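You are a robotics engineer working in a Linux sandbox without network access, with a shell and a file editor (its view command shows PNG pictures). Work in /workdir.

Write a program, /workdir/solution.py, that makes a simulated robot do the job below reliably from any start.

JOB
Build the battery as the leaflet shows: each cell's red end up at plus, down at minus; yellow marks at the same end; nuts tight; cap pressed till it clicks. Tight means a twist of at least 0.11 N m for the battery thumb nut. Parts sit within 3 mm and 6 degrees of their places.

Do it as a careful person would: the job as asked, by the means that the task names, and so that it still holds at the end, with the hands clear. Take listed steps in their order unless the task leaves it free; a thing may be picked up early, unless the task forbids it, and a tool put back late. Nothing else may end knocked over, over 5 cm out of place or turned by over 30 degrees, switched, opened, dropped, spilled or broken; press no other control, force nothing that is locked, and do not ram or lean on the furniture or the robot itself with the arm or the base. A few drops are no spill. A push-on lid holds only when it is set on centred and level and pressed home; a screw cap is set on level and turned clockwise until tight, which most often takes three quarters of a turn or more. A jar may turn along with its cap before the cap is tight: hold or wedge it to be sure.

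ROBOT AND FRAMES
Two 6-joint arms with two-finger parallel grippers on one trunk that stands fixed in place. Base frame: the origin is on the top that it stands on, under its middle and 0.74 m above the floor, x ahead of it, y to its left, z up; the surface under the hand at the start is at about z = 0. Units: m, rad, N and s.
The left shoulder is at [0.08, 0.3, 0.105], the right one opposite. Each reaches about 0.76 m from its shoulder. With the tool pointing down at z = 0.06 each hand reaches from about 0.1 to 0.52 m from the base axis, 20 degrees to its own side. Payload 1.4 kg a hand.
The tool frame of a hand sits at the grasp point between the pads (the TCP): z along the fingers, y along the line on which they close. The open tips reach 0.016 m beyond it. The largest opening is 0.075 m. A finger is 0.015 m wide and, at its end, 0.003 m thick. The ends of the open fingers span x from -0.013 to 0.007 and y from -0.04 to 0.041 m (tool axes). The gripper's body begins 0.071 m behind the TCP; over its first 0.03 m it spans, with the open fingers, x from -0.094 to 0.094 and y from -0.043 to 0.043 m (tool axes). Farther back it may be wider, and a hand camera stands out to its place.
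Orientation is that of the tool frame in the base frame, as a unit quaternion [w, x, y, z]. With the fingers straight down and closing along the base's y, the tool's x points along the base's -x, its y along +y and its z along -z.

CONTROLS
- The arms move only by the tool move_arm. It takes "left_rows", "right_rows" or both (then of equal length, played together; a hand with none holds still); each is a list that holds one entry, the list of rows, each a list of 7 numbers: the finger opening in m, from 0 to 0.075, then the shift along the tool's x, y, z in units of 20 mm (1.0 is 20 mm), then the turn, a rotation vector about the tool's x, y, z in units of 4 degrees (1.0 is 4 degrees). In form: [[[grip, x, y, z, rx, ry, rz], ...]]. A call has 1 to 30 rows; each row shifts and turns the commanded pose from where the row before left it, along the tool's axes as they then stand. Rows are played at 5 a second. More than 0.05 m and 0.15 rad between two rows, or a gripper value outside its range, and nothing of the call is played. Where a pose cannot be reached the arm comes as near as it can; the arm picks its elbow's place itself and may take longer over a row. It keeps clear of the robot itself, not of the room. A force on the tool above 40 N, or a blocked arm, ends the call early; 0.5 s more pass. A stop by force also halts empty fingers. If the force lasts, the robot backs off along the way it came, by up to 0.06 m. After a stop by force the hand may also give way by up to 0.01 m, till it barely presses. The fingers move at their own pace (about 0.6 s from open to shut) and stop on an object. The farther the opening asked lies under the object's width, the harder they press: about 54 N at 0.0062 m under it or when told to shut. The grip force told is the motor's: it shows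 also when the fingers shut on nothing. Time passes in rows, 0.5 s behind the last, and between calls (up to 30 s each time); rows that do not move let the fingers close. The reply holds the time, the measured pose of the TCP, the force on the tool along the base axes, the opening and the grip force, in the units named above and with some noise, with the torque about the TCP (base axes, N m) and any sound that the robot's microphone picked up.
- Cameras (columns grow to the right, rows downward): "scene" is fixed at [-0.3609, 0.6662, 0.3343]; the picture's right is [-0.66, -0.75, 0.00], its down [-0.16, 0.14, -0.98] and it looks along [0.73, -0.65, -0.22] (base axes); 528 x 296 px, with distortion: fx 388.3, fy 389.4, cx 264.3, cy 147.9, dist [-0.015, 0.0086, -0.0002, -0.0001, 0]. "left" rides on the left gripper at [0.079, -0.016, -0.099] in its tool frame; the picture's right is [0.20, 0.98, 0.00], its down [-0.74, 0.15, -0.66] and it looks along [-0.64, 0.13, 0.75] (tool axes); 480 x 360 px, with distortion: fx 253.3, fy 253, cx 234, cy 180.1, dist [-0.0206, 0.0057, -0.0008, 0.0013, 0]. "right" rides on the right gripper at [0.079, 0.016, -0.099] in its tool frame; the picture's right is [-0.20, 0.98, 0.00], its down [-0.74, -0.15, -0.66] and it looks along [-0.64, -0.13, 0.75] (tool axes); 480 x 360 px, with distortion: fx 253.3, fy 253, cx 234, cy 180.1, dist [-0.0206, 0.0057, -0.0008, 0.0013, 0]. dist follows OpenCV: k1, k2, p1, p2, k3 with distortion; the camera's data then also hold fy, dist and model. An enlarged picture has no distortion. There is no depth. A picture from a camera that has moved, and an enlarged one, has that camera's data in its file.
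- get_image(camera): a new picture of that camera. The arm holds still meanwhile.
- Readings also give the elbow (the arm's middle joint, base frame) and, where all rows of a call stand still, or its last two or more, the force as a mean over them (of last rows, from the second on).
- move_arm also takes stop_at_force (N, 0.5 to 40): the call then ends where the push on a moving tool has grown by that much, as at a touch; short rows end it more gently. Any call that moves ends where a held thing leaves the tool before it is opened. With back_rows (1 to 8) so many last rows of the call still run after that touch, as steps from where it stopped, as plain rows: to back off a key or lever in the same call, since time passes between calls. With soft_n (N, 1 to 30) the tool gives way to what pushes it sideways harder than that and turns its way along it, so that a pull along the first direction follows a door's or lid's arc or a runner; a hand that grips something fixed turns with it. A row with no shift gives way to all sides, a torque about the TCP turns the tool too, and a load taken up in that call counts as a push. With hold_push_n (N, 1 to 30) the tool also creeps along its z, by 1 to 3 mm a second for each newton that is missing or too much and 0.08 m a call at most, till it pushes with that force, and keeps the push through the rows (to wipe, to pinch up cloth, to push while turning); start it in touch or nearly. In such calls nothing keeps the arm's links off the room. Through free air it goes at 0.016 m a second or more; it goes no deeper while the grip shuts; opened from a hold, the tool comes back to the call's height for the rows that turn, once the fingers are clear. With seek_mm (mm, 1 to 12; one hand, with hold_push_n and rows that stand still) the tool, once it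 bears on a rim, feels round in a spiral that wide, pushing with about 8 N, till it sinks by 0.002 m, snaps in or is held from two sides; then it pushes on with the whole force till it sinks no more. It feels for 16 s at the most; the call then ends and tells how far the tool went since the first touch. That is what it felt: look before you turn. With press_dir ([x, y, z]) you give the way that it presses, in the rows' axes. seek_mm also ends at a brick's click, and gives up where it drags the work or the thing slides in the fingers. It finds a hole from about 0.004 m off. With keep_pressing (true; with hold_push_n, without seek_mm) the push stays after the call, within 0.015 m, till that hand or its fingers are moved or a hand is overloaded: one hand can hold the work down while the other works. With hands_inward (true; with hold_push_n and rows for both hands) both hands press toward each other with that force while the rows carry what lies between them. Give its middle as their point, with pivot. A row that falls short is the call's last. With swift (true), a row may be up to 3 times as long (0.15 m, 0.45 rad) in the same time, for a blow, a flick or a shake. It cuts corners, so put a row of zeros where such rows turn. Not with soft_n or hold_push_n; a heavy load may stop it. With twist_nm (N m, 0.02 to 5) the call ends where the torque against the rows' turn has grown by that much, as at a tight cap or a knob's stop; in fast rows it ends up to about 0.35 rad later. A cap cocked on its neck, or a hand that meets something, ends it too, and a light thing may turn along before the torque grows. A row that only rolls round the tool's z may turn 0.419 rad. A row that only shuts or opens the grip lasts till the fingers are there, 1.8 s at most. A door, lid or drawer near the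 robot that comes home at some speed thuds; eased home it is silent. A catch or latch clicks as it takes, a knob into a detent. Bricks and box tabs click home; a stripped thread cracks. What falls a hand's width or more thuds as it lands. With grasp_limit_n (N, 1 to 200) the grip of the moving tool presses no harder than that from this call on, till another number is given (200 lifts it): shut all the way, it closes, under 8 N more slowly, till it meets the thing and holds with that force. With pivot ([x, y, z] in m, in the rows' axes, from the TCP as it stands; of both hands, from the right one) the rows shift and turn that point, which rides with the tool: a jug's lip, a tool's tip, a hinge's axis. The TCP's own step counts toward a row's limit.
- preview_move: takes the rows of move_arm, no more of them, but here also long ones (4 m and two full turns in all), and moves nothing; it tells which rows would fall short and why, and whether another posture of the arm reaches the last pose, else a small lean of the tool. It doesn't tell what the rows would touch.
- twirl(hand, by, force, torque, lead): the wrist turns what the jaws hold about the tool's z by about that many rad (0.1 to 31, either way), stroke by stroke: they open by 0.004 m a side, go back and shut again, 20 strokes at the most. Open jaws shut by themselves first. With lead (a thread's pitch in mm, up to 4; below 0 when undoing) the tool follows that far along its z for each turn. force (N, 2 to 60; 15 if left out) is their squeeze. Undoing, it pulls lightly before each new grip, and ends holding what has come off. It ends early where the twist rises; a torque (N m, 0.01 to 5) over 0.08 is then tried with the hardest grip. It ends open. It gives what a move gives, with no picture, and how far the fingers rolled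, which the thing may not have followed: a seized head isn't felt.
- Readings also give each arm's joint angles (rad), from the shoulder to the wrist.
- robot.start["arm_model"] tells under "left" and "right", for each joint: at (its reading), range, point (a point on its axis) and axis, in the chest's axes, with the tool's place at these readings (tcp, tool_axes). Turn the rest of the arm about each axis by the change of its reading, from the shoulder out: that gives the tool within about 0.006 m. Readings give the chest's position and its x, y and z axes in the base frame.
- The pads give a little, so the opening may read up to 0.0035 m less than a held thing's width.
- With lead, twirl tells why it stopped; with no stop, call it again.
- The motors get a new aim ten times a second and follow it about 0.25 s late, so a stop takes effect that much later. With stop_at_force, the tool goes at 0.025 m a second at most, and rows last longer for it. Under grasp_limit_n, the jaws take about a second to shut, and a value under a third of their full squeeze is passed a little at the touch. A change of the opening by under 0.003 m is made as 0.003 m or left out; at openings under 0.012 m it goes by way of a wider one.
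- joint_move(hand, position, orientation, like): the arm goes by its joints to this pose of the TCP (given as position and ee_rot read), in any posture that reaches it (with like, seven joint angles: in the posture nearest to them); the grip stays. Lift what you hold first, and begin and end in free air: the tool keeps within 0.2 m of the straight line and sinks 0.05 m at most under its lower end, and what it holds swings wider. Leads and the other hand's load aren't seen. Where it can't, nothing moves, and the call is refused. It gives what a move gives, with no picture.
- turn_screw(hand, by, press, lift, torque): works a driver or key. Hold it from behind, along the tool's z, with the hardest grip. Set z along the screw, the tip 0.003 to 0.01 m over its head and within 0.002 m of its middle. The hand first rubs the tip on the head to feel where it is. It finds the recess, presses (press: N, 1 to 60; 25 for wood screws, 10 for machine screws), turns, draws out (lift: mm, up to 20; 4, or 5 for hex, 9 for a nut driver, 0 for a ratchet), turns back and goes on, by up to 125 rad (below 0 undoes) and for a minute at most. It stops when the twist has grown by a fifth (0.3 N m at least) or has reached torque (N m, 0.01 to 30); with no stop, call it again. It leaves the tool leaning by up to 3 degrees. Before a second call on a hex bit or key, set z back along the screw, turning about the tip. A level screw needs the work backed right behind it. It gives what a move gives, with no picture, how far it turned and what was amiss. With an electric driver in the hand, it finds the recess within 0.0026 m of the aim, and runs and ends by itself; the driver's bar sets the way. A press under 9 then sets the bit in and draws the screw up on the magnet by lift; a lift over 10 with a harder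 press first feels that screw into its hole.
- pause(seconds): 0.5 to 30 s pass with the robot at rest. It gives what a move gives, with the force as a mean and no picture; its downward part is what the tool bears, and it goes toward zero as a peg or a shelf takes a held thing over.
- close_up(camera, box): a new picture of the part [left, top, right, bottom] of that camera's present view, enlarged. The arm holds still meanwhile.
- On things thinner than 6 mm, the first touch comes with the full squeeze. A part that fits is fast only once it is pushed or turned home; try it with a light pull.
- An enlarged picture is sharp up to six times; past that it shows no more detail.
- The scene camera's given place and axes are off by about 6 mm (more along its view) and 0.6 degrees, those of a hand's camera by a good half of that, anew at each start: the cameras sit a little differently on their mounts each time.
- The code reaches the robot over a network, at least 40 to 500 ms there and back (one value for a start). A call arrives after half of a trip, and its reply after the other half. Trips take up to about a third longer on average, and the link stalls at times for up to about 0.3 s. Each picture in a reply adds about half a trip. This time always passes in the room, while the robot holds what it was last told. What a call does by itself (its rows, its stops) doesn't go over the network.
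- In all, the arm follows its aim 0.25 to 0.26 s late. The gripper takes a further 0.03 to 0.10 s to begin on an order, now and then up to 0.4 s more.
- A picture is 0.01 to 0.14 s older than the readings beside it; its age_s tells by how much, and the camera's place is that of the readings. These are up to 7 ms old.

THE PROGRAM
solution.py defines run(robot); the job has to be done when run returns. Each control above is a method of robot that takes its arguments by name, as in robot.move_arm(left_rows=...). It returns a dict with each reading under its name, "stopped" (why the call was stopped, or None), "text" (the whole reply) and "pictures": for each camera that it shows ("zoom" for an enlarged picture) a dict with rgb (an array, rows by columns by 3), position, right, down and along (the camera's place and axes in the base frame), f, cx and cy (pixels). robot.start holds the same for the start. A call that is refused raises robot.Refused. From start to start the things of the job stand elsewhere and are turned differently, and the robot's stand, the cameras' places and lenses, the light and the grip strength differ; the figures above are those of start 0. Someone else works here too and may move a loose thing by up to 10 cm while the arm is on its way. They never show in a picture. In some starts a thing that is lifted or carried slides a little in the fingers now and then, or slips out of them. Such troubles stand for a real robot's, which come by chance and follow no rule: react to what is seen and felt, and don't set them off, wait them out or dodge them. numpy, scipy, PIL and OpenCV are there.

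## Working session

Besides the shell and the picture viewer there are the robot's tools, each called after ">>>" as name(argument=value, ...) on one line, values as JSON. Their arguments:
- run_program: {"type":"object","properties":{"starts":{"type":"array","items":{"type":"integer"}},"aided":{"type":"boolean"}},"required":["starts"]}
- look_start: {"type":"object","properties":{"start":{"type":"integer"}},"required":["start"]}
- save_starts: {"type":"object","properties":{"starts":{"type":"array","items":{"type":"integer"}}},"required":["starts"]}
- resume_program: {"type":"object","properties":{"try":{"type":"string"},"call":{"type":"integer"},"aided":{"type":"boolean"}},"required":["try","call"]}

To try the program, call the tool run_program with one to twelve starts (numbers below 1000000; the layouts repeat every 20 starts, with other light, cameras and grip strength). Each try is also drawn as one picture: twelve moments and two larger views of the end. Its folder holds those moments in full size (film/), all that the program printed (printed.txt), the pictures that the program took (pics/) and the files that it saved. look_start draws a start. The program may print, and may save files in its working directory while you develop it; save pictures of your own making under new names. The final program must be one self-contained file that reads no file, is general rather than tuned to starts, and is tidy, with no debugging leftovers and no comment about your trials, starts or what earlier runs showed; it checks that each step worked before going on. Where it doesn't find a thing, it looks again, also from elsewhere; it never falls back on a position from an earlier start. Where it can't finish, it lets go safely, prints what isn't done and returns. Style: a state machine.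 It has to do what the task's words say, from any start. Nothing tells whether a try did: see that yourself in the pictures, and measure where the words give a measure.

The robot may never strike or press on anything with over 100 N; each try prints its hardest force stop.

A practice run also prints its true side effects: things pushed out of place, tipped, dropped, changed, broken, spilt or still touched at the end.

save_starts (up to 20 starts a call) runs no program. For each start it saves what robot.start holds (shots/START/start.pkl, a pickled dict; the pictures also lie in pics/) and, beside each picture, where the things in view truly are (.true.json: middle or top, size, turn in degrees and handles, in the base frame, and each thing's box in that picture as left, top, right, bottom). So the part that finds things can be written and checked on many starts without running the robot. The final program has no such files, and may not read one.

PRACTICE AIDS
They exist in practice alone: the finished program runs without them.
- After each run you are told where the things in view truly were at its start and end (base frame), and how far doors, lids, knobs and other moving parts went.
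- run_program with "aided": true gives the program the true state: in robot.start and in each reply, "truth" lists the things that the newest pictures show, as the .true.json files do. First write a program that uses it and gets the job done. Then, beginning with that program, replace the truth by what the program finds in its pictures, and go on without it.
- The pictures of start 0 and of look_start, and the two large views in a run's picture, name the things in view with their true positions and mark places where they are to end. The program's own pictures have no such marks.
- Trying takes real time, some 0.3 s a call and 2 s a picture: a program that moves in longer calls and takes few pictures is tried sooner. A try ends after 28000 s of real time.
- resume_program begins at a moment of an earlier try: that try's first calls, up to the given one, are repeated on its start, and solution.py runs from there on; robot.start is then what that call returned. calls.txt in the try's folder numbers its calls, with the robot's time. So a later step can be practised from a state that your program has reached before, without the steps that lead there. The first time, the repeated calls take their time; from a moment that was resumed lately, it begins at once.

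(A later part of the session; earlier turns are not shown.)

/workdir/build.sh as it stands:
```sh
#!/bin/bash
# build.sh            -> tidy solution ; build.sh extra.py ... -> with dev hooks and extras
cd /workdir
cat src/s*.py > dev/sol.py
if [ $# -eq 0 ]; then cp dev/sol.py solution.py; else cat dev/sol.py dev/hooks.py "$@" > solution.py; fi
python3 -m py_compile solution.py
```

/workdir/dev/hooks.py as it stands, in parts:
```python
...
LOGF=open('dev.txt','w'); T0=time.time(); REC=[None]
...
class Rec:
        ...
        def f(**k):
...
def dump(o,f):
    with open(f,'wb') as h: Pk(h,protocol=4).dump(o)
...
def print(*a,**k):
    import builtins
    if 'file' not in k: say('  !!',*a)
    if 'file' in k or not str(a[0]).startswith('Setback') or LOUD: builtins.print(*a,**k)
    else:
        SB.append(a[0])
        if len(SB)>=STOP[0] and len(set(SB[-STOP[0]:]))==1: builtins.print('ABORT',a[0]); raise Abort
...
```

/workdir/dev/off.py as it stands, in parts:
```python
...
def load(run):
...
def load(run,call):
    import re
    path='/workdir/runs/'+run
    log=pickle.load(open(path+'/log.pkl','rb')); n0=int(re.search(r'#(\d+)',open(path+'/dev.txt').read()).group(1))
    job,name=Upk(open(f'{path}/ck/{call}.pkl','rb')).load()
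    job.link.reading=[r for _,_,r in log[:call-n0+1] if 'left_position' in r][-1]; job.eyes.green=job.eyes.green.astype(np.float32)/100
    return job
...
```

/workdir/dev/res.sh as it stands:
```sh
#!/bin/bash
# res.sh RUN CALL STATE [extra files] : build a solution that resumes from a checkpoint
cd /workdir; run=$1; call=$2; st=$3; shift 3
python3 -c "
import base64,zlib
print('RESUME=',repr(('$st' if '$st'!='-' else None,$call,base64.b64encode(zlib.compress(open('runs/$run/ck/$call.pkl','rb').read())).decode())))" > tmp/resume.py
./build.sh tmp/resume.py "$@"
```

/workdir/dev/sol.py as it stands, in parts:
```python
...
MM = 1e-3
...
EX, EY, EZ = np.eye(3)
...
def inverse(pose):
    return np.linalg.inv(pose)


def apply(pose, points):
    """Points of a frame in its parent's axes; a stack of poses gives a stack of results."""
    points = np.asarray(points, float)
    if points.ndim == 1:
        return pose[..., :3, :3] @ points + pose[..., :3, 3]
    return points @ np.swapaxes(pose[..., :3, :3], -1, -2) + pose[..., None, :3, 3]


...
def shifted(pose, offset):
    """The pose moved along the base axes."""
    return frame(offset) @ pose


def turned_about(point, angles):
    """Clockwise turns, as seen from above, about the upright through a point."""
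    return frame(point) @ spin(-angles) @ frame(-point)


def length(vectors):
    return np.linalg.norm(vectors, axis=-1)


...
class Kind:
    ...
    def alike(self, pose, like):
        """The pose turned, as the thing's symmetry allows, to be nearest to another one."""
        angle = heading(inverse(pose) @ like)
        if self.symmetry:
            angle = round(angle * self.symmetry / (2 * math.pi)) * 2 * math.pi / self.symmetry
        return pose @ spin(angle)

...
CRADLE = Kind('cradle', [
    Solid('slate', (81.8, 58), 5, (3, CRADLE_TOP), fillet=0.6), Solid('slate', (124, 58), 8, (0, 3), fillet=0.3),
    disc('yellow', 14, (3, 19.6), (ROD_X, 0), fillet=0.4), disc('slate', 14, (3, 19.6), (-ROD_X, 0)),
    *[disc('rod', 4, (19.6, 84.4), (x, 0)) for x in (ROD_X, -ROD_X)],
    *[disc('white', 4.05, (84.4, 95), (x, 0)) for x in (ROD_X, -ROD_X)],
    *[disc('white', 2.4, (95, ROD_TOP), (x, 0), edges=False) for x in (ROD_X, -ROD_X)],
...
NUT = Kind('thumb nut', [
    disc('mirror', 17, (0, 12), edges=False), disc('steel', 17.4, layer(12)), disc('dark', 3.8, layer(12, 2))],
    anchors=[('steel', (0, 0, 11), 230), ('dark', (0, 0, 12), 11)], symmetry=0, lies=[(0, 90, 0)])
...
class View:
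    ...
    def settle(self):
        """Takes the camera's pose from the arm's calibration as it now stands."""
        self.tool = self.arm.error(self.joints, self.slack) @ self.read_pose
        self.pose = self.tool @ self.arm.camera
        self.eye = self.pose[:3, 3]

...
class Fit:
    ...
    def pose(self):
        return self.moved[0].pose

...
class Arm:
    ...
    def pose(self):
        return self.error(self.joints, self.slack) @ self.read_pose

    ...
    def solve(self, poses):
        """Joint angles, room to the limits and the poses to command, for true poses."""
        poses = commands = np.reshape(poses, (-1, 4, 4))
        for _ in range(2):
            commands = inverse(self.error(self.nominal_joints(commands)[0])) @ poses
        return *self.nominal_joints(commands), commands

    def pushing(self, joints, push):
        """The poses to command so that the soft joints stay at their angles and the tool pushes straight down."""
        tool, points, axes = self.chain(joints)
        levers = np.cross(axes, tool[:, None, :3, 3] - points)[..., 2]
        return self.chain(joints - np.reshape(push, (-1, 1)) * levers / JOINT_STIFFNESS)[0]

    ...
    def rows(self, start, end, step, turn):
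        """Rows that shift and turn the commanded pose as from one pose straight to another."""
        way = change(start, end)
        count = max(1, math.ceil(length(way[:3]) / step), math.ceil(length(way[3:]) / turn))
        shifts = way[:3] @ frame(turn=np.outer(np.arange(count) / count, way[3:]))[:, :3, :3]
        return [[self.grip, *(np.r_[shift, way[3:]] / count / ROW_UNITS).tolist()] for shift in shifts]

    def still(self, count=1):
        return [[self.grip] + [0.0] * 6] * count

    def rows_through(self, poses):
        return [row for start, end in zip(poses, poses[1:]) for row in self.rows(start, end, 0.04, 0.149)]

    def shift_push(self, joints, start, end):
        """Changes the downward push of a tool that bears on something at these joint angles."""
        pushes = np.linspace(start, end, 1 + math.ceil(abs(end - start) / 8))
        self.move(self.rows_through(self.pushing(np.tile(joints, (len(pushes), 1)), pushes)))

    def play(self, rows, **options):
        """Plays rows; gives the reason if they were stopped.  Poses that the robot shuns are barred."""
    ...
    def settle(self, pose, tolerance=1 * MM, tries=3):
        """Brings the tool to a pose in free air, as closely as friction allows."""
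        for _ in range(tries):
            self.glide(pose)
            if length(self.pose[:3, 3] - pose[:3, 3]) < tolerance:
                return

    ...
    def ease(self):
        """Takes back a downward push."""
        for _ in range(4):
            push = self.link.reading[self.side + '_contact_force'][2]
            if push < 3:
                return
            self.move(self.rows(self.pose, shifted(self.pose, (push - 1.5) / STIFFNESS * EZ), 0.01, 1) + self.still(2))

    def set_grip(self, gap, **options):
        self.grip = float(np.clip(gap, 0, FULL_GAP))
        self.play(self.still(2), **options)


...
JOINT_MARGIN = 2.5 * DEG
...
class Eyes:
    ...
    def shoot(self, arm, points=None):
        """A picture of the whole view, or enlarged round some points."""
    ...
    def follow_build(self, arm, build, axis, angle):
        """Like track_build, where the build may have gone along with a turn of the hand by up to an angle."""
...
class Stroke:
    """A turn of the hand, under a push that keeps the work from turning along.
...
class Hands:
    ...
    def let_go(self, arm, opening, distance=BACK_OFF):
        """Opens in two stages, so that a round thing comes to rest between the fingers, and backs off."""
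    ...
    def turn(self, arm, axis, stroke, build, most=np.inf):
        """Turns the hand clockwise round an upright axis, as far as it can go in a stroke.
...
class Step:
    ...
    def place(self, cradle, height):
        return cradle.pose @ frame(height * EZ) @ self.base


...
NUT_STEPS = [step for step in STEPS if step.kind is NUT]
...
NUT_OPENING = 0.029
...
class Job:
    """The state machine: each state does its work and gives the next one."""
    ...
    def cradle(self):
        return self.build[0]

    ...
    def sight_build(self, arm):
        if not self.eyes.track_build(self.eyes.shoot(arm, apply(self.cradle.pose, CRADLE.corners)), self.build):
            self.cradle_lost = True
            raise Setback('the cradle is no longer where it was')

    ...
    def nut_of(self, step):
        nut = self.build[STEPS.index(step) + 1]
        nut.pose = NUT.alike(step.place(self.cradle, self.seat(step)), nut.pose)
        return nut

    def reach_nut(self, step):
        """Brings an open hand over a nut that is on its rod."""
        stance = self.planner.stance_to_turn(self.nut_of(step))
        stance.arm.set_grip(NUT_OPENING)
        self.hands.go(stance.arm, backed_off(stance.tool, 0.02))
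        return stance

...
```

```bash
cd /workdir && tail -32 runs/040_start0/solution.py | cut -c1-220; tail -22 runs/040_start0/dev.txt | cut -c1-200; tail -3 runs/056_start1/solution.py | cut -c1-200; head -3 runs/056_start1/dev.txt | cut -c1-200; ls runs/047_start1/ck | sort -n | tail -22 | tr '\n' ' '; grep "^[a-z]" runs/047_start1/dev.txt | tail -42 | tr '\n' '|'
```

```text
    if stroke is not WIND_BACK: say('   ','creep' if stroke is CREEP else 'run',round(r[0],2),'STOP' if r[1] else '')
wrap(Hands,'turn',after=_stroke)
def _hold(f,eyes,arm):
    say('   #%d hold %s %.2f n%d'%(REC[0].n,arm.held.kind.name.split()[-1],f.support,f.count),r1(f.step[:3]),r1(f.step[3:6],DEG),'' if f.things[0] is arm.held else 'slid')
    view=VIEW[0]; REC[0].views.append((REC[0].n,arm.held.kind.name,view.tool.copy(),view.pose.copy(),arm.gap,[(t.kind.name,t.pose.copy(),t is arm.held) for t in eyes.room.things]))
wrap(Eyes,'measure_hold',after=_hold)
VIEW=[None]
wrap(Eyes,'shoot',after=lambda v,*a,**k: VIEW.__setitem__(0,v))
RESUME= ('choose_part', 725, 'eJzsu3k8lV3bN06GkEpSpEKRhMyk2Os0Z4hMSck8tM2zKGQu87QNocisZKwIe20pRSUiY5GMkUyZkvSqpe7nuZ/ruu/rep739/5+n8/7O/9o69zrPPc61rHWsb7H9/guP8qEuptkP68IKnM7U1dXQgSFqqMZIYSgdcif4EPgiaC0s3awJeDJIihP/PjjH1
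STOP[0]=2
STEPS.remove([s for s in STEPS if s.kind is COVER][0]); RUN_DOWN=0; PARTS.pop(COVER)
for s in NUT_STEPS: s.ledge=0; s.seat=81*MM
def tighten(job):
    for step in NUT_STEPS[::-1]:
        stance=job.reach_nut(step)
        for _ in range(14):
            if job.turn_nut(step,stance,RUN): break
        _play=Arm.play; L=[]
        def play(arm,rows,**o):
            r=_play(arm,rows,**o)
            if 'twist_nm' in o and len(rows)==2: L.append((round(float(arm.joints[5]),2),arm.twist))
            return r
        Arm.play=play
        for _ in range(2):
            job.turn_nut(step,stance,Stroke(0.9,0.025,leg=2,push=22,twist=0.3)); say('   EXP',L); L.clear()
            job.eyes.shoot(stance.arm,apply(job.cradle.pose,CRADLE.corners))
        Arm.play=_play
        job.hands.let_go(stance.arm, NUT_OPENING, 0.02)
    raise Abort
Job.tighten=tighten
def _fix(job): job.__dict__.setdefault('tightened',0)
wrap(Job,'run',before=lambda job,*a: _fix(job))
   #1094 refit cradle 0.74 n454 [0.0, -0.4, 0.4] [0.2, -0.3, 0.2] wide
    run 4.2 
   #1112 refit cradle 0.69 n457 [-0.4, -0.2, 0.3] [0.1, -0.3, -0.3] wide
    run 4.2 
   #1129 refit cradle 0.71 n469 [-0.7, -1.0, 0.2] [0.2, -0.4, -0.2] wide
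    run 4.19 
   #1145 refit cradle 0.72 n454 [-0.3, 0.3, 0.2] [0.3, -0.4, -0.2] wide
    run 4.2 
   #1163 refit cradle 0.69 n437 [-0.3, -0.5, 0.3] [0.3, -0.4, -0.2] wide
    run 4.2 
   #1181 refit cradle 0.73 n456 [-0.4, -0.1, 0.4] [0.1, -0.3, 0.0] wide
    run 4.19 
   #1197 refit cradle 0.71 n446 [0.0, -0.2, -0.2] [0.3, -0.3, -0.1] wide
   #1206 refit cradle 0.69 n667 [-0.1, -1.5, -0.4] [-0.0, -0.3, 0.5] wide
    run 0.63 STOP
   #1211 refit cradle 0.71 n503 [-0.7, 0.9, 0.4] [0.1, -0.2, 0.5] wide
    run 0.37 STOP
   EXP [(1.9, 0.05), (1.83, -0.04), (1.78, -0.01), (1.74, 0.06), (1.7, 0.11), (1.66, 0.36), (1.62, 0.39), (1.58, 0.55)]
   #1232 refit cradle 0.70 n470 [0.3, 0.7, 0.3] [0.2, -0.2, -4.1] wide
    run 0.43 STOP
   EXP [(1.94, 0.17), (1.88, 0.16), (1.83, 0.11), (1.77, 0.05), (1.72, -0.04), (1.67, 0.09), (1.63, 0.22), (1.6, 0.3), (1.56, 0.42)]
end #1252 r609
    except Setback as e: print('FAILED',e,file=sys.stdout)
Job.xp=xq
PLAN=[(28,.07,14)]
    run -0.67 
   #1498 refit cradle 0.93 n495 [4.3, -1.4, -1.0] [0.2, -0.1, -0.4] 
   #1535 refit cradle 0.77 n291 [-2.4, 8.9, -0.4] [0.3, -0.3, 10.0] 
1113.pkl 1115.pkl 1256.pkl 1280.pkl 1306.pkl 1332.pkl 1357.pkl 1384.pkl 1411.pkl 1428.pkl 1453.pkl 1470.pkl 1493.pkl 1506.pkl 1524.pkl 1536.pkl 1541.pkl 1550.pkl 1565.pkl 1567.pkl 1570.pkl 1572.pkl take #1067 t1598 r862 |carry #1079 t1620 r872 |gauge #1084 t1630 r879 |insert #1091 t1637 r885 |start_thread #1103 t1650 r893 |release #1110 t1663 r909 |check #1113 t1667 r911 |choose_part #1115 t1667 r912 dust cap|run_down #1115 t1667 r912 |choose_part #1256 t1916 r1091 dust cap|tighten #1256 t1916 r1091 |choose_part #1280 t1968 r1136 dust cap|tighten #1280 t1968 r1136 |choose_part #1306 t2018 r1174 dust cap|tighten #1306 t2018 r1174 |choose_part #1332 t2080 r1234 dust cap|tighten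 #1332 t2080 r1234 |choose_part #1357 t2131 r1273 dust cap|tighten #1357 t2131 r1273 |choose_part #1384 t2187 r1323 dust cap|tighten #1384 t2187 r1323 |choose_part #1411 t2252 r1393 dust cap|tighten #1411 t2252 r1393 |choose_part #1428 t2274 r1408 dust cap|tighten #1428 t2274 r1408 |choose_part #1453 t2328 r1478 dust cap|tighten #1453 t2328 r1478 |choose_part #1470 t2353 r1500 dust cap|tighten #1470 t2353 r1500 |choose_part #1493 t2394 r1542 dust cap|take #1493 t2394 r1542 |carry #1506 t2412 r1552 |take #1524 t2439 r1570 |carry #1536 t2458 r1579 |gauge #1541 t2465 r1585 |insert #1550 t2475 r1595 |press #1565 t2492 r1611 |release #1567 t2495 r1613 |check #1570 t2498 r1615 |choose_part #1572 t2498 r1616 |finish #1572 t2498 r1616 |end #1581 r1622|
```

```bash
cd /workdir && cat > tmp/x5.py <<'E'
DATA=[]
def probe(job,step,plan,back=-2.2):
    stance=job.reach_nut(step); arm=stance.arm; hold=inverse(stance.tool) @ stance.place.pose
    def tool(height): return shifted(NUT.alike(job.nut_of(step).pose, arm.pose @ hold) @ inverse(hold), height * EZ)
    arm.settle(tool(14 * MM), 2.5 * MM); job.hands.turn(arm, job.nut_of(step).middle, Stroke(back), job.build); job.sight_build(arm)
    arm.settle(tool(7 * MM), 2 * MM, 2); arm.settle(tool(0), 0.8 * MM); arm.set_grip(0)
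    def tr():
        T=REC[0].truth; c=[t for t in T if t['name']=='cell cradle'][0]
        p=arm.pose[:2,3]; n=min([t for t in T if 'nut' in t['name']],key=lambda t:length(np.array(t['centre'][:2])-p))
        return np.array([c['yaw']-n['yaw'],-c['yaw']]),n['centre'][2],n['tilt'],c['tilt'],[(t['foot_top_z'],t['tilt']) for t in T if 'cover' in t['name']]
    job.sight_build(arm); t0=tr()[0]
    for push,da,count in plan:
        axis=apply(arm.pose,hold[:3,3]); an=np.linspace(0,da*count,count*4+1); jj,room,_=arm.solve(turned_about(axis,an)@arm.pose); cm=arm.pushing(jj,push)
        if push: arm.shift_push(jj[0],0,push)
        out=[]
        for k in range(count):
            if room[4*k+4]<JOINT_MARGIN: k-=1; break
            arm.play(arm.rows_through(cm[4*k:4*k+5])); tw=arm.twist; F=arm.link.reading[arm.side+'_contact_force']; gap=arm.gap
            job.eyes.follow_build(arm,job.build,axis,0.0); t=tr(); d=(t[0]-t0+180)%360-180
            out.append('%.0f(%d,%d)'%(tw*100,*d)); DATA.append((step.name,push,da,tw,F,gap,t0,*t))
        print(step.name[-5:],'push',push,'da',da,' '.join(out),t[1:],file=LOGF,flush=True)
        if push: arm.shift_push(jj[4*k+4],push,0)
        arm.ease()
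    job.hands.let_go(arm,NUT_OPENING,0.02)
def xq(job):
    try:
        for step,plan in SCRIPT(): probe(job,step,plan)
    except Setback as e: print('FAILED',e,file=sys.stdout)
    finally: pickle.dump(DATA,open('data.pkl','wb'))
Job.xp=xq
E
cat > tmp/x5c.py <<'E'
def SCRIPT(): return [(s,[(32,.1,16)]) for s in NUT_STEPS*8]
E
dev/res.sh 047_start1 1493 xp tmp/x5.py tmp/x5c.py
```

```text
(no output)
```

>>> resume_program(try="047_start1", call=1493, aided=true)

```text
start 1: the program ran to its end; ended at 3367 s after 767 calls; force stops 0; side effects: none; picture: runs/057_start1/film.png
truly, at the start (base frame, m): cell cradle middle [0.322, 0.08, 0.048], turned -144.0 degrees; round cell middle [0.272, 0.402, 0.039], turned -90.0 degrees; round cell middle [0.332, 0.403, 0.039], turned -90.0 degrees; round cell middle [0.206, 0.351, 0.035], turned 69.0 degrees; round cell middle [0.332, 0.345, 0.039], turned -90.0 degrees; round cell middle [0.245, 0.237, 0.035], turned 125.0 degrees; round cell middle [0.332, 0.287, 0.039], turned -90.0 degrees; link bar middle [0.254, -0.294, 0.005], turned 79.0 degrees; link bar middle [0.272, -0.231, 0.009], turned -20.0 degrees; top holder middle [0.27, -0.09, 0.011], turned -89.0 degrees; terminal block middle [0.319, -0.22, 0.015], turned -170.0 degrees; battery cover middle [0.36, -0.089, 0.009], turned -89.0 degrees; battery thumb nut middle [0.38, -0.186, 0.01], turned -89.0 degrees; battery thumb nut middle [0.426, -0.261, 0.006], turned -143.0 degrees; dust cap middle [0.399, -0.218, 0.011], turned -100.0 degrees; cell tray middle [0.294, 0.345, 0.01], turned -90.0 degrees
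truly, at the end (base frame, m): cell cradle middle [0.288, 0.198, 0.048], turned 100.0 degrees; round cell middle [0.272, 0.22, 0.039], turned -155.0 degrees; round cell middle [0.281, 0.171, 0.039], turned -136.0 degrees; round cell middle [0.276, 0.197, 0.039], turned 44.0 degrees; top holder middle [0.288, 0.198, 0.074], turned 100.0 degrees; terminal block middle [0.284, 0.22, 0.087], turned 100.0 degrees; battery cover middle [0.288, 0.198, 0.086], turned 100.0 degrees; battery thumb nut middle [0.279, 0.25, 0.096], turned -119.0 degrees; battery thumb nut middle [0.298, 0.147, 0.096], turned 179.0 degrees; dust cap middle [0.399, -0.218, 0.011], turned -100.0 degrees; battery leaflet middle [0.536, 0.125, 0.133], turned -92.0 degrees; cell tray middle [0.297, 0.358, 0.01], turned -90.0 degrees; battery kit tray middle [0.303, -0.14, 0.005], turned -89.0 degrees
0 setbacks
```

```bash
cd /workdir && grep "^nut\|heard" runs/057_start1/dev.txt | cut -c1-330
```

```text
nut 1 push 32 da 0.1 -10(0,0) 11(0,0) 48(0,0) 57(0,1) 32(1,1) 5(6,2) 12(13,2) 7(18,2) 7(24,2) 11(30,2) 17(36,2) 14(41,2) 12(47,2) 15(52,3) 17(57,3) 13(63,3) (0.096, 0, 0, [([0.08, 0.09], 0)])
nut 2 push 32 da 0.1 26(0,0) 17(1,0) 5(1,0) 3(1,0) -5(1,0) 21(1,0) 42(1,1) 42(2,2) 42(3,2) 9(11,2) 4(17,2) 10(23,2) 11(28,2) 13(34,2) 13(40,2) 15(46,2) (0.096, 0, 0, [([0.08, 0.09], 0)])
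nut 1 push 32 da 0.1 46(-1,1) 35(0,1) 23(0,1) 9(0,1) 11(3,2) 10(9,2) 10(14,2) 10(20,2) 11(25,2) 12(31,2) 8(36,2) 17(42,2) 13(47,2) 15(52,2) 17(57,3) 14(62,3) (0.096, 0, 0, [([0.08, 0.09], 0)])
nut 2 push 32 da 0.1 49(1,0) 39(2,1) 37(3,1) 20(2,2) 15(2,2) 10(2,2) 3(2,2) 18(4,2) 14(8,2) 17(13,2) 15(19,2) 11(24,2) 26(30,2) 19(36,2) 8(41,2) 19(47,2) (0.096, 0, 0, [([0.08, 0.09], 0)])
nut 1 push 32 da 0.1 4(0,0) -6(0,0) 5(-1,1) 43(-1,1) 50(0,1) 42(0,2) 21(5,2) 8(10,3) 15(16,3) 18(22,3) 9(27,3) 11(33,3) 11(39,3) 16(44,3) 51(44,5) 46(44,10) (0.096, 0, 0, [([0.08, 0.09], 0)])
nut 2 push 32 da 0.1 21(1,-1) 49(1,0) 53(2,0) 49(2,1) 22(2,1) 22(2,1) 18(2,1) 13(1,2) 16(1,2) 29(2,2) 49(2,5) 58(2,11) 53(2,16) 55(2,21) 44(2,28) 33(2,34) (0.096, 0, 0, [([0.08, 0.09], 0)])
nut 1 push 32 da 0.1 26(0,1) 26(0,1) 31(0,2) 15(0,2) 1(0,2) 14(0,2) 24(0,3) 48(0,6) 38(0,11) 32(0,17) 52(0,21) 52(0,27) 23(0,34) 41(0,39) 35(0,45) 30(0,51) (0.096, 0, 0, [([0.08, 0.091], 0)])
nut 2 push 32 da 0.1 50(0,0) 44(-1,1) 35(0,1) 27(0,1) 17(0,1) 6(0,1) -4(0,1) 18(0,1) 47(0,2) 35(-1,8) 35(0,13) 28(0,19) 23(-1,26) 27(-1,32) 26(-1,37) 25(-1,43) (0.096, 0, 0, [([0.08, 0.09], 0)])
nut 1 push 32 da 0.1 47(0,0) 33(0,1) 23(0,1) 20(0,1) 9(0,1) 6(0,1) 12(0,1) 37(0,1) 61(0,4) 48(0,9) 20(0,17) 39(0,22) 26(0,28) 18(0,35) 25(0,41) 11(0,47) (0.096, 1, 0, [([0.08, 0.091], 1)])
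nut 2 push 32 da 0.1 -5(0,0) 1(0,0) 26(0,0) 59(0,1) 43(0,2) 34(0,3) 37(-1,4) 27(0,4) 15(0,5) 20(-1,6) 13(0,6) 33(0,7) 31(-1,12) 42(-1,17) 39(-1,22) 41(-1,27) (0.096, 0, 0, [([0.08, 0.09], 0)])
nut 1 push 32 da 0.1 -2(0,0) -3(-1,1) -5(0,0) 22(0,1) 15(0,7) 17(0,12) 21(0,17) 14(0,24) 24(0,29) 25(0,34) 32(0,40) 30(0,45) 28(1,51) 25(0,57) 32(0,62) 33(0,69) (0.096, 1, 1, [([0.08, 0.092], 1)])
nut 2 push 32 da 0.1 49(0,1) 32(0,1) 22(-1,2) 12(-1,2) 1(-1,2) -2(-1,2) 20(-1,2) 33(-1,5) 52(-1,10) 36(-1,15) 42(0,20) 35(-1,27) 29(0,33) 19(-1,39) 8(0,45) 10(0,51) (0.096, 1, 1, [([0.08, 0.092], 1)])
nut 1 push 32 da 0.1 14(0,1) -7(0,1) -7(0,1) 16(0,1) 33(0,2) 59(0,5) 45(0,8) 55(0,9) 44(0,11) 40(0,13) 38(0,17) 56(0,21) 37(0,24) 28(0,25) 19(0,26) 15(0,26) (0.096, 0, 0, [([0.08, 0.09], 0)])
nut 2 push 32 da 0.1 7(0,0) -1(0,0) 3(0,0) 14(0,0) 55(1,0) 61(0,4) 44(1,5) 31(0,11) 38(1,16) 29(1,22) 38(1,27) 42(1,32) 50(1,37) 42(1,38) 43(0,40) 34(0,40) (0.096, 0, 0, [([0.08, 0.09], 0)])
nut 1 push 32 da 0.1 6(0,0) -4(0,0) 5(0,0) 22(0,0) 46(0,1) 49(0,5) 50(1,8) 50(0,10) 45(0,11) 30(0,11) 22(0,11) -3(0,11) 18(0,11) 37(0,11) 52(0,11) 52(0,11) (0.096, 0, 0, [([0.08, 0.09], 0)])
nut 2 push 32 da 0.1 9(0,0) 2(1,0) -10(0,0) 17(1,0) 45(1,0) 44(0,1) 43(1,1) 40(1,2) 36(1,2) 28(0,3) 16(0,3) 10(0,3) 59(0,3) 58(0,5) 75(0,7) 55(1,7) (0.096, 0, 0, [([0.08, 0.09], 0)])
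```

```bash
cd /workdir && cat > tmp/x6.py <<'E'
def probe(job,step,name,push):
    stance=job.reach_nut(step); arm=stance.arm; hold=inverse(stance.tool) @ stance.place.pose
    def tool(height): return shifted(NUT.alike(job.nut_of(step).pose, arm.pose @ hold) @ inverse(hold), height * EZ)
    arm.settle(tool(14 * MM), 2.5 * MM); job.hands.turn(arm, job.nut_of(step).middle, Stroke(-1.2), job.build); job.sight_build(arm)
    arm.settle(tool(7 * MM), 2 * MM, 2); arm.settle(tool(0), 0.8 * MM); arm.set_grip(0)
    def tr():
        job.eyes.shoot(arm,apply(job.cradle.pose,CRADLE.corners))
        T=REC[0].truth; c=[t for t in T if t['name']=='cell cradle'][0]
        p=arm.pose[:2,3]; n=min([t for t in T if 'nut' in t['name']],key=lambda t:length(np.array(t['centre'][:2])-p))
        return np.array([c['yaw']-n['yaw'],-c['yaw']])
    t0=tr(); count=16; da=0.06
    axis=apply(arm.pose,hold[:3,3]); start=arm.pose; an=np.linspace(0,da*count,count*3+1); jj,room,_=arm.solve(turned_about(axis,an)@start); cm=arm.pushing(jj,push)
    if push: arm.shift_push(jj[0],0,push)
    out=['F%.0f'%arm.link.reading[arm.side+'_contact_force'][2]]
    if name=='wait': arm.play(arm.still(45))
    if name=='jiggle':
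        P=[shifted(cm[0],o*3*MM) for o in (0*EX,EX,EY,-EX,-EY,EX,EY,-EX,-EY,0*EX)]; arm.play([r for a,b in zip(P,P[1:]) for r in arm.rows(a,b,2*MM,1)])
    if name=='back':
        j=arm.solve(turned_about(axis,np.array([0,-.06,-.12,-.06,0]))@start)[0]; arm.play(arm.rows_through(arm.pushing(j,push)))
    out.append('(%d,%d)'%tuple((tr()-t0+180)%360-180)); res='?'
    for k in range(count):
        arm.play(arm.rows_through(cm[3*k:3*k+4])); tw=arm.twist; d=(tr()-t0+180)%360-180
        out.append('%.0f(%d,%d)'%(tw*100,*d))
        if d[0]>=6: res='FREE'; break
        if d[1]>=6: res='SLIP'; break
        if tw>0.3:
            res='LOCKED'
            if name=='hold':
                for _ in range(4): arm.play(arm.still(15)); tw=arm.twist; out.append('h%.0f(%d,%d)'%(tw*100,*((tr()-t0+180)%360-180)))
            break
    print(step.name[-5:],name,push,res,' '.join(out),file=sys.stdout,flush=True)
    if push: arm.shift_push(jj[3*k+3],push,0)
    arm.ease(); job.eyes.follow_build(arm,job.build,axis,0.2)
    job.hands.let_go(arm,NUT_OPENING,0.02)
def xq(job):
    try:
        for name,push in TESTS:
            for step in NUT_STEPS: probe(job,step,name,push)
    except Setback as e: print('FAILED',e,file=sys.stdout)
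Job.xp=xq
TESTS=[('none',32),('wait',32),('none',43),('jiggle',32),('back',32),('hold',32),('none',32)]
E
dev/res.sh 047_start1 1493 xp tmp/x6.py
```

```text
(no output)
```

>>> resume_program(try="047_start1", call=1493, aided=true)

```text
start 1: the program ran to its end; ended at 2876 s after 404 calls; force stops 0; side effects: none; picture: runs/058_start1/film.png
truly, at the start (base frame, m): cell cradle middle [0.322, 0.08, 0.048], turned -144.0 degrees; round cell middle [0.272, 0.402, 0.039], turned -90.0 degrees; round cell middle [0.332, 0.403, 0.039], turned -90.0 degrees; round cell middle [0.206, 0.351, 0.035], turned 69.0 degrees; round cell middle [0.332, 0.345, 0.039], turned -90.0 degrees; round cell middle [0.245, 0.237, 0.035], turned 125.0 degrees; round cell middle [0.332, 0.287, 0.039], turned -90.0 degrees; link bar middle [0.254, -0.294, 0.005], turned 79.0 degrees; link bar middle [0.272, -0.231, 0.009], turned -20.0 degrees; top holder middle [0.27, -0.09, 0.011], turned -89.0 degrees; terminal block middle [0.319, -0.22, 0.015], turned -170.0 degrees; battery cover middle [0.36, -0.089, 0.009], turned -89.0 degrees; battery thumb nut middle [0.38, -0.186, 0.01], turned -89.0 degrees; battery thumb nut middle [0.426, -0.261, 0.006], turned -143.0 degrees; dust cap middle [0.399, -0.218, 0.011], turned -100.0 degrees; cell tray middle [0.294, 0.345, 0.01], turned -90.0 degrees
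truly, at the end (base frame, m): cell cradle middle [0.302, 0.102, 0.048], turned 175.0 degrees; round cell middle [0.276, 0.092, 0.039], turned -80.0 degrees; round cell middle [0.326, 0.088, 0.039], turned -61.0 degrees; round cell middle [0.301, 0.09, 0.039], turned 119.0 degrees; top holder middle [0.302, 0.101, 0.074], turned 175.0 degrees; terminal block middle [0.28, 0.103, 0.087], turned 175.0 degrees; battery cover middle [0.302, 0.101, 0.086], turned 175.0 degrees; battery thumb nut middle [0.25, 0.106, 0.096], turned 106.0 degrees; battery thumb nut middle [0.354, 0.097, 0.096], turned -26.0 degrees; dust cap middle [0.399, -0.218, 0.011], turned -100.0 degrees; battery leaflet middle [0.536, 0.125, 0.133], turned -92.0 degrees; battery kit tray middle [0.303, -0.14, 0.005], turned -89.0 degrees; cell tray middle [0.293, 0.345, 0.01], turned -90.0 degrees
nut 1 none 32 LOCKED F26 (0,0) -7(0,0) -1(0,0) 16(0,0) 39(0,0)
nut 2 none 32 LOCKED F28 (0,0) 36(0,0)
nut 1 wait 32 LOCKED F27 (0,0) 7(0,0) -1(0,0) -2(0,0) 0(0,0) 6(0,0) 33(0,1)
nut 2 wait 32 LOCKED F24 (0,0) 25(1,0) 22(1,0) 30(2,0) 22(2,0) 15(2,0) 8(2,0) 1(2,0) -6(2,0) 9(2,0) 20(2,0) 35(3,0)
nut 1 none 43 FREE F35 (0,0) -10(0,0) -11(0,0) 1(0,0) 9(0,0) 18(2,0) 16(4,0) 9(6,1)
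nut 2 none 43 FREE F38 (0,0) 28(1,0) 28(2,0) 27(3,0) 20(3,0) 10(7,0)
nut 1 jiggle 32 LOCKED F29 (0,0) 15(0,0) 7(0,0) 11(-1,1) -1(-1,1) -6(-1,1) -4(-1,1) 11(-1,1) 34(-1,1)
nut 2 jiggle 32 LOCKED F30 (0,0) 14(0,0) 32(0,0)
nut 1 back 32 FREE F26 (0,0) 19(1,0) 5(1,0) 11(1,0) 8(1,0) -1(1,0) -6(1,0) 14(1,0) 4(4,0) 13(7,0)
nut 2 back 32 LOCKED F27 (-3,0) 22(-2,0) 41(-2,1)
nut 1 hold 32 FREE F26 (0,0) 28(0,0) 28(0,0) 22(0,0) 20(0,0) 5(0,0) -1(0,1) -5(0,1) 6(0,1) 26(0,1) 16(2,1) 5(5,1) 5(9,1)
nut 2 hold 32 LOCKED F27 (0,0) 19(0,0) 32(0,0) h22(1,0) h10(2,0) h11(2,0) h13(2,0)
nut 1 none 32 LOCKED F28 (0,0) 16(0,0) 33(-1,1)
nut 2 none 32 LOCKED F28 (0,0) 9(0,0) 27(1,0) 37(2,0)
0 setbacks
```

```bash
cd /workdir && python3 - <<'E'
import pickle,numpy as np
for run,N in (('057_start1',7),('058_start1',14)):
    log=pickle.load(open(f'runs/{run}/log.pkl','rb')); row=[]; cnt=0; z0=None
    for i,(n,k,r) in enumerate(log):
        if n!='move_arm' or 'left_rows' not in k: continue
        g=k['left_rows'][0][0][0]
        if g==0:
            z=r['left_position'][2]*1000
            if z0 is None: z0=z; row.append('z0=%.1f'%z)
            row.append('%.1f/%.0f/%.1f'%(z-z0,r['left_torque'][2]*100,r['left_finger_gap']*1000))
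        elif row:
            print(' '.join(row[:16])); row=[]; z0=None; cnt+=1
            if cnt==N: break
    print()
E
```

```text
z0=114.6 0.0/0/16.6 -8.5/-5/16.6 -9.9/-10/16.4 -10.6/11/16.1 -11.7/48/16.1 -12.4/57/16.4 -13.3/32/16.9 -13.9/5/16.9 -13.8/12/16.9 -14.3/7/16.9 -14.7/7/16.9 -13.3/11/16.9 -13.4/17/16.9 -14.4/14/16.9 -13.8/12/16.9
z0=116.8 0.0/-1/16.9 -11.2/-10/16.9 -12.2/26/17.2 -13.2/17/17.2 -14.0/5/16.9 -12.9/3/16.6 -14.1/-5/16.1 -14.5/21/16.1 -14.4/42/16.1 -15.1/42/16.4 -15.6/42/16.9 -16.2/9/16.9 -16.0/4/16.9 -16.1/10/16.9 -16.2/11/16.9
z0=114.1 0.0/5/16.4 -8.4/-4/16.4 -8.8/46/16.6 -10.1/35/16.9 -11.3/23/17.2 -12.5/9/17.2 -13.2/11/16.9 -13.3/10/16.9 -13.5/10/16.9 -12.7/10/16.9 -13.1/11/16.9 -13.6/12/16.9 -13.2/8/16.9 -12.7/17/16.9 -11.9/13/16.9
z0=115.0 0.0/1/16.1 -11.2/-3/16.1 -12.0/49/16.4 -12.8/39/16.6 -13.6/37/16.9 -14.9/20/17.2 -15.4/15/17.2 -14.2/10/16.9 -14.8/3/16.4 -15.3/18/16.1 -14.9/14/16.1 -14.8/17/16.1 -14.8/15/16.1 -14.6/11/16.1 -14.7/26/16.1
z0=115.4 0.0/2/17.2 -8.8/-7/17.2 -9.8/4/16.9 -11.0/-6/16.4 -11.6/5/16.1 -12.3/43/16.1 -13.1/50/16.4 -14.0/42/16.6 -14.5/21/16.9 -13.7/8/16.9 -12.7/15/16.9 -12.8/18/16.9 -13.3/9/16.9 -12.7/11/16.9 -13.1/11/16.9
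z0=115.3 0.0/-6/16.4 -11.3/-10/16.4 -12.3/21/16.1 -13.2/49/16.1 -13.9/53/16.4 -14.7/49/16.9 -16.0/22/17.2 -16.0/22/17.2 -16.6/18/16.9 -16.8/13/16.6 -15.9/16/16.1 -15.7/29/16.1 -15.4/49/16.1 -15.2/58/16.1 -15.2/53/16.1
z0=114.1 0.0/4/16.6 -9.0/9/16.6 -9.4/26/16.9 -10.7/26/17.2 -11.5/31/17.2 -12.5/15/16.9 -13.8/1/16.6 -14.0/14/16.4 -13.6/24/16.1 -13.0/48/16.1 -13.9/38/16.1 -13.5/32/16.1 -13.1/52/16.1 -12.8/52/16.1 -12.2/23/16.1

z0=113.2 0.0/-3/16.6 -8.7/-7/16.6 -9.1/-7/16.4 -10.0/-1/16.1 -10.5/16/16.1 -11.1/39/16.1 -2.0/16/16.1
z0=115.4 0.0/4/16.9 -11.0/-8/16.9 -11.5/36/16.9 -0.3/18/16.9
z0=115.8 0.0/-10/17.2 -9.1/-5/17.2 -9.1/-4/16.9 -9.1/-3/16.9 -9.6/7/16.9 -10.3/-1/16.6 -10.9/-2/16.4 -11.4/0/16.1 -12.0/6/16.1 -12.4/33/16.1 -3.7/14/16.1
z0=115.2 0.0/-1/16.9 -11.2/-4/16.9 -11.3/1/16.9 -11.3/3/16.9 -11.6/25/16.9 -12.1/22/17.2 -12.7/30/17.2 -13.4/22/17.2 -12.5/15/16.9 -12.6/8/16.9 -14.8/1/16.6 -13.2/-6/16.4 -14.5/9/16.1 -14.8/20/16.1 -14.3/35/16.1
z0=116.6 0.0/0/17.2 -10.4/-7/17.2 -13.1/-10/16.9 -15.4/-11/16.6 -16.2/1/16.4 -16.4/9/16.1 -16.5/18/16.1 -16.7/16/16.1 -16.8/9/16.1 -6.6/4/16.1
z0=115.3 0.0/-2/16.1 -13.2/13/16.1 -14.3/28/16.1 -15.5/28/16.4 -16.7/27/16.6 -18.2/20/16.9 -18.7/10/16.9 -5.8/4/16.9
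z0=115.3 0.0/2/17.2 -8.4/-4/17.2 -8.9/-9/17.2 -9.5/15/17.2 -10.0/7/17.2 -10.8/11/16.9 -11.5/-1/16.6 -12.4/-6/16.4 -12.8/-4/16.1 -13.1/11/16.1 -13.9/34/16.1 -5.5/23/16.1
z0=115.9 0.0/-2/16.1 -11.0/-2/16.1 -11.7/-8/16.1 -12.0/14/15.9 -12.4/32/16.1 -0.7/25/16.1
z0=115.4 0.0/-2/17.2 -8.5/-2/17.2 -9.6/24/17.2 -10.1/19/17.2 -11.2/5/17.2 -11.7/11/16.9 -12.5/8/16.9 -13.0/-1/16.4 -13.5/-6/16.1 -14.0/14/16.1 -14.2/4/16.1 -14.2/13/16.1 -6.4/8/16.1
z0=115.1 0.0/-4/16.1 -11.1/-13/16.1 -11.7/11/15.9 -12.0/22/16.1 -12.3/41/16.1 -1.1/17/16.1
z0=114.9 0.0/0/16.9 -8.5/7/16.9 -8.9/28/16.9 -9.6/28/17.2 -10.2/22/17.2 -10.7/20/17.2 -11.1/5/16.9 -11.6/-1/16.6 -12.7/-5/16.4 -13.0/6/16.1 -13.4/26/16.1 -13.5/16/16.1 -12.6/5/16.1 -12.8/5/16.1 -6.4/6/16.1
z0=115.6 0.0/1/16.1 -11.1/-3/16.1 -11.6/19/16.1 -12.3/32/16.1 -12.3/22/16.1 -12.2/10/16.1 -12.2/11/16.1 -12.2/13/16.1 -1.4/12/16.1
z0=116.4 0.0/0/16.1 -8.6/-12/16.1 -8.9/16/15.9 -9.6/33/16.1 -1.5/22/16.1
z0=113.7 0.0/-2/16.1 -10.9/-4/16.1 -11.3/9/16.1 -11.6/27/16.1 -12.2/37/16.1 -1.4/17/16.1
```

```bash
cd /workdir && python3 tmp/n1.py 047_start10 | cut -c1-1300; awk '/^start_thread/{f=1} f' runs/047_start10/dev.txt | grep -v "refit\|hold\|sink\|choose_part" | tr '\n' '|' | sed 's/  */ /g' | cut -c1-2500
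```

```text
nut 1 910:105/0 920:100/240 922:101/240 927:100/240 948:100/303 962:100/375 975:100/463 988:99/535 1003:99/645 1017:99/735 1030:99/825 1043:99/915 1057:99/1004 1071:98/1094 1087:98/1183 1100:98/1273 1113:98/1364 1125:98/1429 1139:98/1498 1155:97/1589 1171:97/1679 1185:97/1768 1196:97/1857 1209:97/1946 1225:96/2037 1239:96/2123t1 1258:96/2195t1 1325:96/2194t1 1327:96/2195t2 1355:96/2194t1 1374:96/2195t1 1490:96/2211 1492:96/2225 1494:96/2242 1496:96/2259 1498:96/2275 1508:96/2278 1518:96/2277t1 1528:96/2279 1536:96/2298 1538:96/2318 1540:96/2335 1542:96/2339 1552:96/2342 1559:96/2350 1561:96/2365 1563:96/2379 1565:96/2395 1567:96/2411t1 1577:96/2409t1 1585:96/2426t1 1587:96/2443t1 1589:96/2460t1 1591:96/2470t1 1602:96/2471t1 1610:96/2481t1 1612:96/2497t1 1614:96/2502t1 1623:96/2501t1 1653:96/2502t1 1662:96/2501t1 1732:96/2500t1
nut 2 1317:105/0t1 1325:100/216t1 1327:101/216t2 1332:100/215t1 1355:100/440t1 1374:99/665t1 1390:99/889t1 1408:98/1114t1 1426:98/1340t1 1443:98/1564t1 1459:97/1790t1 1481:97/2012 1490:97/2014 1492:97/2016 1498:97/2015 1508:97/2017 1514:97/2016 1516:97/2030 1518:97/2041t1 1528:97/2043 1536:97/2045 1538:97/2044 1552:97/2046 1561:97/2047 1563:97/2046 1577:97/2051t1 1585:97/2050t1 1591:97/2051t1 1602:97/2053t1 1623:97/2059t1 1629:97/2060 1631:97/2073t1 1633:97/2083 1635:97/2096 1637:96/2110 1646:97/2113t1 1662:97/2114t1
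start_thread #916 t1131 r561 | run 4.18 |release #923 t1143 r572 |check #926 t1147 r573 |run_down #928 t1147 r574 | run 1.12 | run 1.4 | run 1.39 | run 1.25 | run 1.68 | run 1.4 | run 1.39 | run 1.4 | run 1.4 | run 1.53 | run 1.39 | run 1.39 | run 1.4 | run 1.11 | run 1.54 | run 1.53 | run 1.54 | run 1.4 | run 1.39 | run 1.39 | run 1.67 | run 1.47 | run 1.08 |take #1254 t1543 r883 | plan thumb nut r1(31,-35) r0(22,-1) l0(22,-1) l1(27,5)|carry #1265 t1563 r894 | plan thumb nut r0(22,-1) l0(22,-1) l1(27,5)|take #1281 t1586 r905 | plan thumb nut l0(22,-1) l1(27,5)|carry #1294 t1604 r913 | plan thumb nut l2(27,5)|gauge #1299 t1612 r918 | gauge 0.8 F 4.8|insert #1308 t1620 r924 |start_thread #1321 t1636 r933 | run 4.05 |release #1328 t1648 r945 |check #1331 t1652 r946 |run_down #1333 t1652 r946 | run 4.06 | run 4.06 | run 4.05 | run 4.05 | run 4.06 | run 4.05 | run 4.06 | run 4.01 |tighten #1476 t1883 r1119 | creep 1.38 |tighten #1503 t1941 r1173 | creep 0.83 STOP|tighten #1523 t1975 r1206 | creep 0.91 |tighten #1547 t2016 r1244 | creep 1.37 | !! Setback: the left arm cannot reach far enough.|recover #1571 t2067 r1299 |tighten #1572 t2068 r1301 | creep 1.03 |tighten #1596 t2112 r1349 | creep 0.69 STOP|tighten #1618 t2157 r1393 | creep 1.39 STOP|tighten #1642 t2204 r1458 | creep 0.25 STOP|take #1658 t2230 r1488 | plan dust cap r1(42,-38) r0(25,-7) l0(25,-7) l1(34,6)|carry #1670 t2245 r1496 | plan dust cap r0(25,-7) l0(25,-7) l1(34,6)|take #1684 t2264 r1509 | plan dust cap l0(25,-7) l1(34,6)|carry #1697 t2281 r1516 | plan dust cap l1(34,6)|gauge #1702 t2288 r1523 | gauge 0.7 F 3.5|insert #1710 t2295 r1534 | spiral True 2 [-0.3, -0.1, -1.0, 0.9]|press #1726 t2312 r1561 | #1727 move_arm {} {'heard': 'snap'}|release #1728 t2314 r1567 |check #1731 t2318 r1570 |finish #1733 t2318 r1571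 | !! The battery is built.|end #1742 r1577|
```

```bash
cd /workdir && awk '/^choose_part.*dust cap/{b=""} {b=b"\n"$0} END{print b}' runs/048_start23/dev.txt | cut -c1-200 | head -50; cat dev/vw.py | head -30; ls runs/048_start23/ck | sort -n | tail -14 | tr '\n' ' '
```

```text
choose_part #1604 t2542 r2192 dust cap
take #1604 t2542 r2192 
   plan dust cap r15(34,-24) r15(14,13) l0(14,13) l0(28,11)
   #1608 refit cap 0.98 n55 [-2.1, -1.5, -0.0] [-0.6, 1.1, -1.1] 
   #1616 hold cap 0.78 n37 [3.0, -0.2, -3.9] [-5.4, 0.3, 10.2] slid
carry #1616 t2560 r2204 
  !! Setback: no way was found to bring the dust cap to its place.
recover #1616 t2560 r2205 
carry #1618 t2567 r2209 
  !! Setback: no way was found to bring the dust cap to its place.
recover #1618 t2567 r2210 
carry #1619 t2569 r2212 
  !! Setback: no way was found to bring the dust cap to its place.
recover #1619 t2569 r2213 
carry #1620 t2571 r2215 
  !! Setback: no way was found to bring the dust cap to its place.
recover #1620 t2571 r2216 
carry #1621 t2574 r2217 
  !! Setback: no way was found to bring the dust cap to its place.
end #1621 r2218
"""vw.py RUN call... : pictures with the fitted edges"""
import sys; sys.path.insert(0,'/workdir/dev')
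from off import *
import re
run=sys.argv[1]; path='/workdir/runs/'+run
log=pickle.load(open(path+'/log.pkl','rb')); n0=int(re.search(r'#(\d+)',open(path+'/dev.txt').read()).group(1)); V=pickle.load(open(path+'/views.pkl','rb'))
ims=[]
for c in map(int,sys.argv[2:]):
    n,k,r=log[c-n0]; p=r['pictures']['zoom']; im=np.ascontiguousarray(p['rgb'][...,::-1])
    vs=[v for v in V if v[0]==c]
    if vs:
        v=View.__new__(View); v.tool,v.pose=vs[-1][2:4]; v.eye=v.pose[:3,3]; v.hand=hand_hulls(vs[-1][4]); v.focal,v.centre=p['f'],np.array([p['cx'],p['cy']]); v.size=np.array([480,360])
        for w in vs:
            ts=[Thing(KINDS[a],b) for a,b,m in w[5] if m]; os_=[Thing(KINDS[a],b) for a,b,m in w[5] if not m]
            for u in v.project(v.edges(ts,os_)[0])[0]: cv2.circle(im,tuple(np.round(u).astype(int)),0 if len(ts)>1 else 1,(0,255,255) if w[1]=='cradle' else (255,0,255),-1)
    cv2.putText(im,str(c),(3,14),0,.5,(255,255,255),1); ims.append(im)
tile(ims,min(3,len(ims)) if len(ims)!=4 else 2)
1432.pkl 1451.pkl 1478.pkl 1503.pkl 1520.pkl 1545.pkl 1562.pkl 1586.pkl 1604.pkl 1616.pkl 1618.pkl 1619.pkl 1620.pkl 1621.pkl 
```

```bash
cd /workdir && python3 dev/vw.py 048_start23 1608 1616 && python3 - <<'E'
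import pickle
log=pickle.load(open('runs/048_start23/log.pkl','rb'))
for i in range(1606,1622):
    n,k,r=log[i]
    print(i,n,r.get('right_finger_gap'),r.get('right_contact_force'),r.get('right_position'),[ (t['centre'],t['yaw'],t['tilt']) for t in r.get('truth') or [] if 'cap' in t['name']] if n=='close_up' else '')
E
```

```text
1606 move_arm 0.0341 [-1.0, 0.4, -0.8] [0.2137, -0.2952, 0.2192] 
1607 move_arm 0.0341 [0.0, -1.0, 1.0] [0.3384, -0.2264, 0.0569] 
1608 close_up None None None [([0.341, -0.237, 0.011], 118.0, 0)]
1609 move_arm 0.0341 [2.3, 1.1, 1.7] [0.3402, -0.2305, 0.0375] 
1610 move_arm 0.0341 [1.0, 1.6, 1.7] [0.3404, -0.2344, 0.0296] 
1611 move_arm 0.0341 [4.3, 1.2, 0.6] [0.342, -0.2345, 0.0244] 
1612 move_arm 0.0341 [1.5, 2.4, 0.7] [0.3419, -0.2346, 0.024] 
1613 move_arm 0.0214 [0.0, 1.4, 0.6] [0.341, -0.2351, 0.024] 
1614 move_arm 0.0214 [0.4, -0.7, -1.8] [0.341, -0.2359, 0.0506] 
1615 move_arm 0.0214 [1.0, 1.1, -0.8] [0.3411, -0.2359, 0.0505] 
1616 close_up None None None [([0.341, -0.237, 0.038], 97.0, 1)]
1617 move_arm 0.0214 [-0.6, -0.4, -0.9] [0.3412, -0.2359, 0.0506] 
1618 move_arm 0.0214 [0.3, -0.4, -1.6] [0.3419, -0.2367, 0.1315] 
1619 move_arm 0.0214 [-1.3, 0.3, -1.1] [0.342, -0.2366, 0.1315] 
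1620 move_arm 0.0214 [0.0, 0.3, -1.1] [0.342, -0.2366, 0.1316] 
1621 move_arm 0.0214 [-0.6, -0.4, -1.1] [0.3421, -0.2366, 0.1317] 
```

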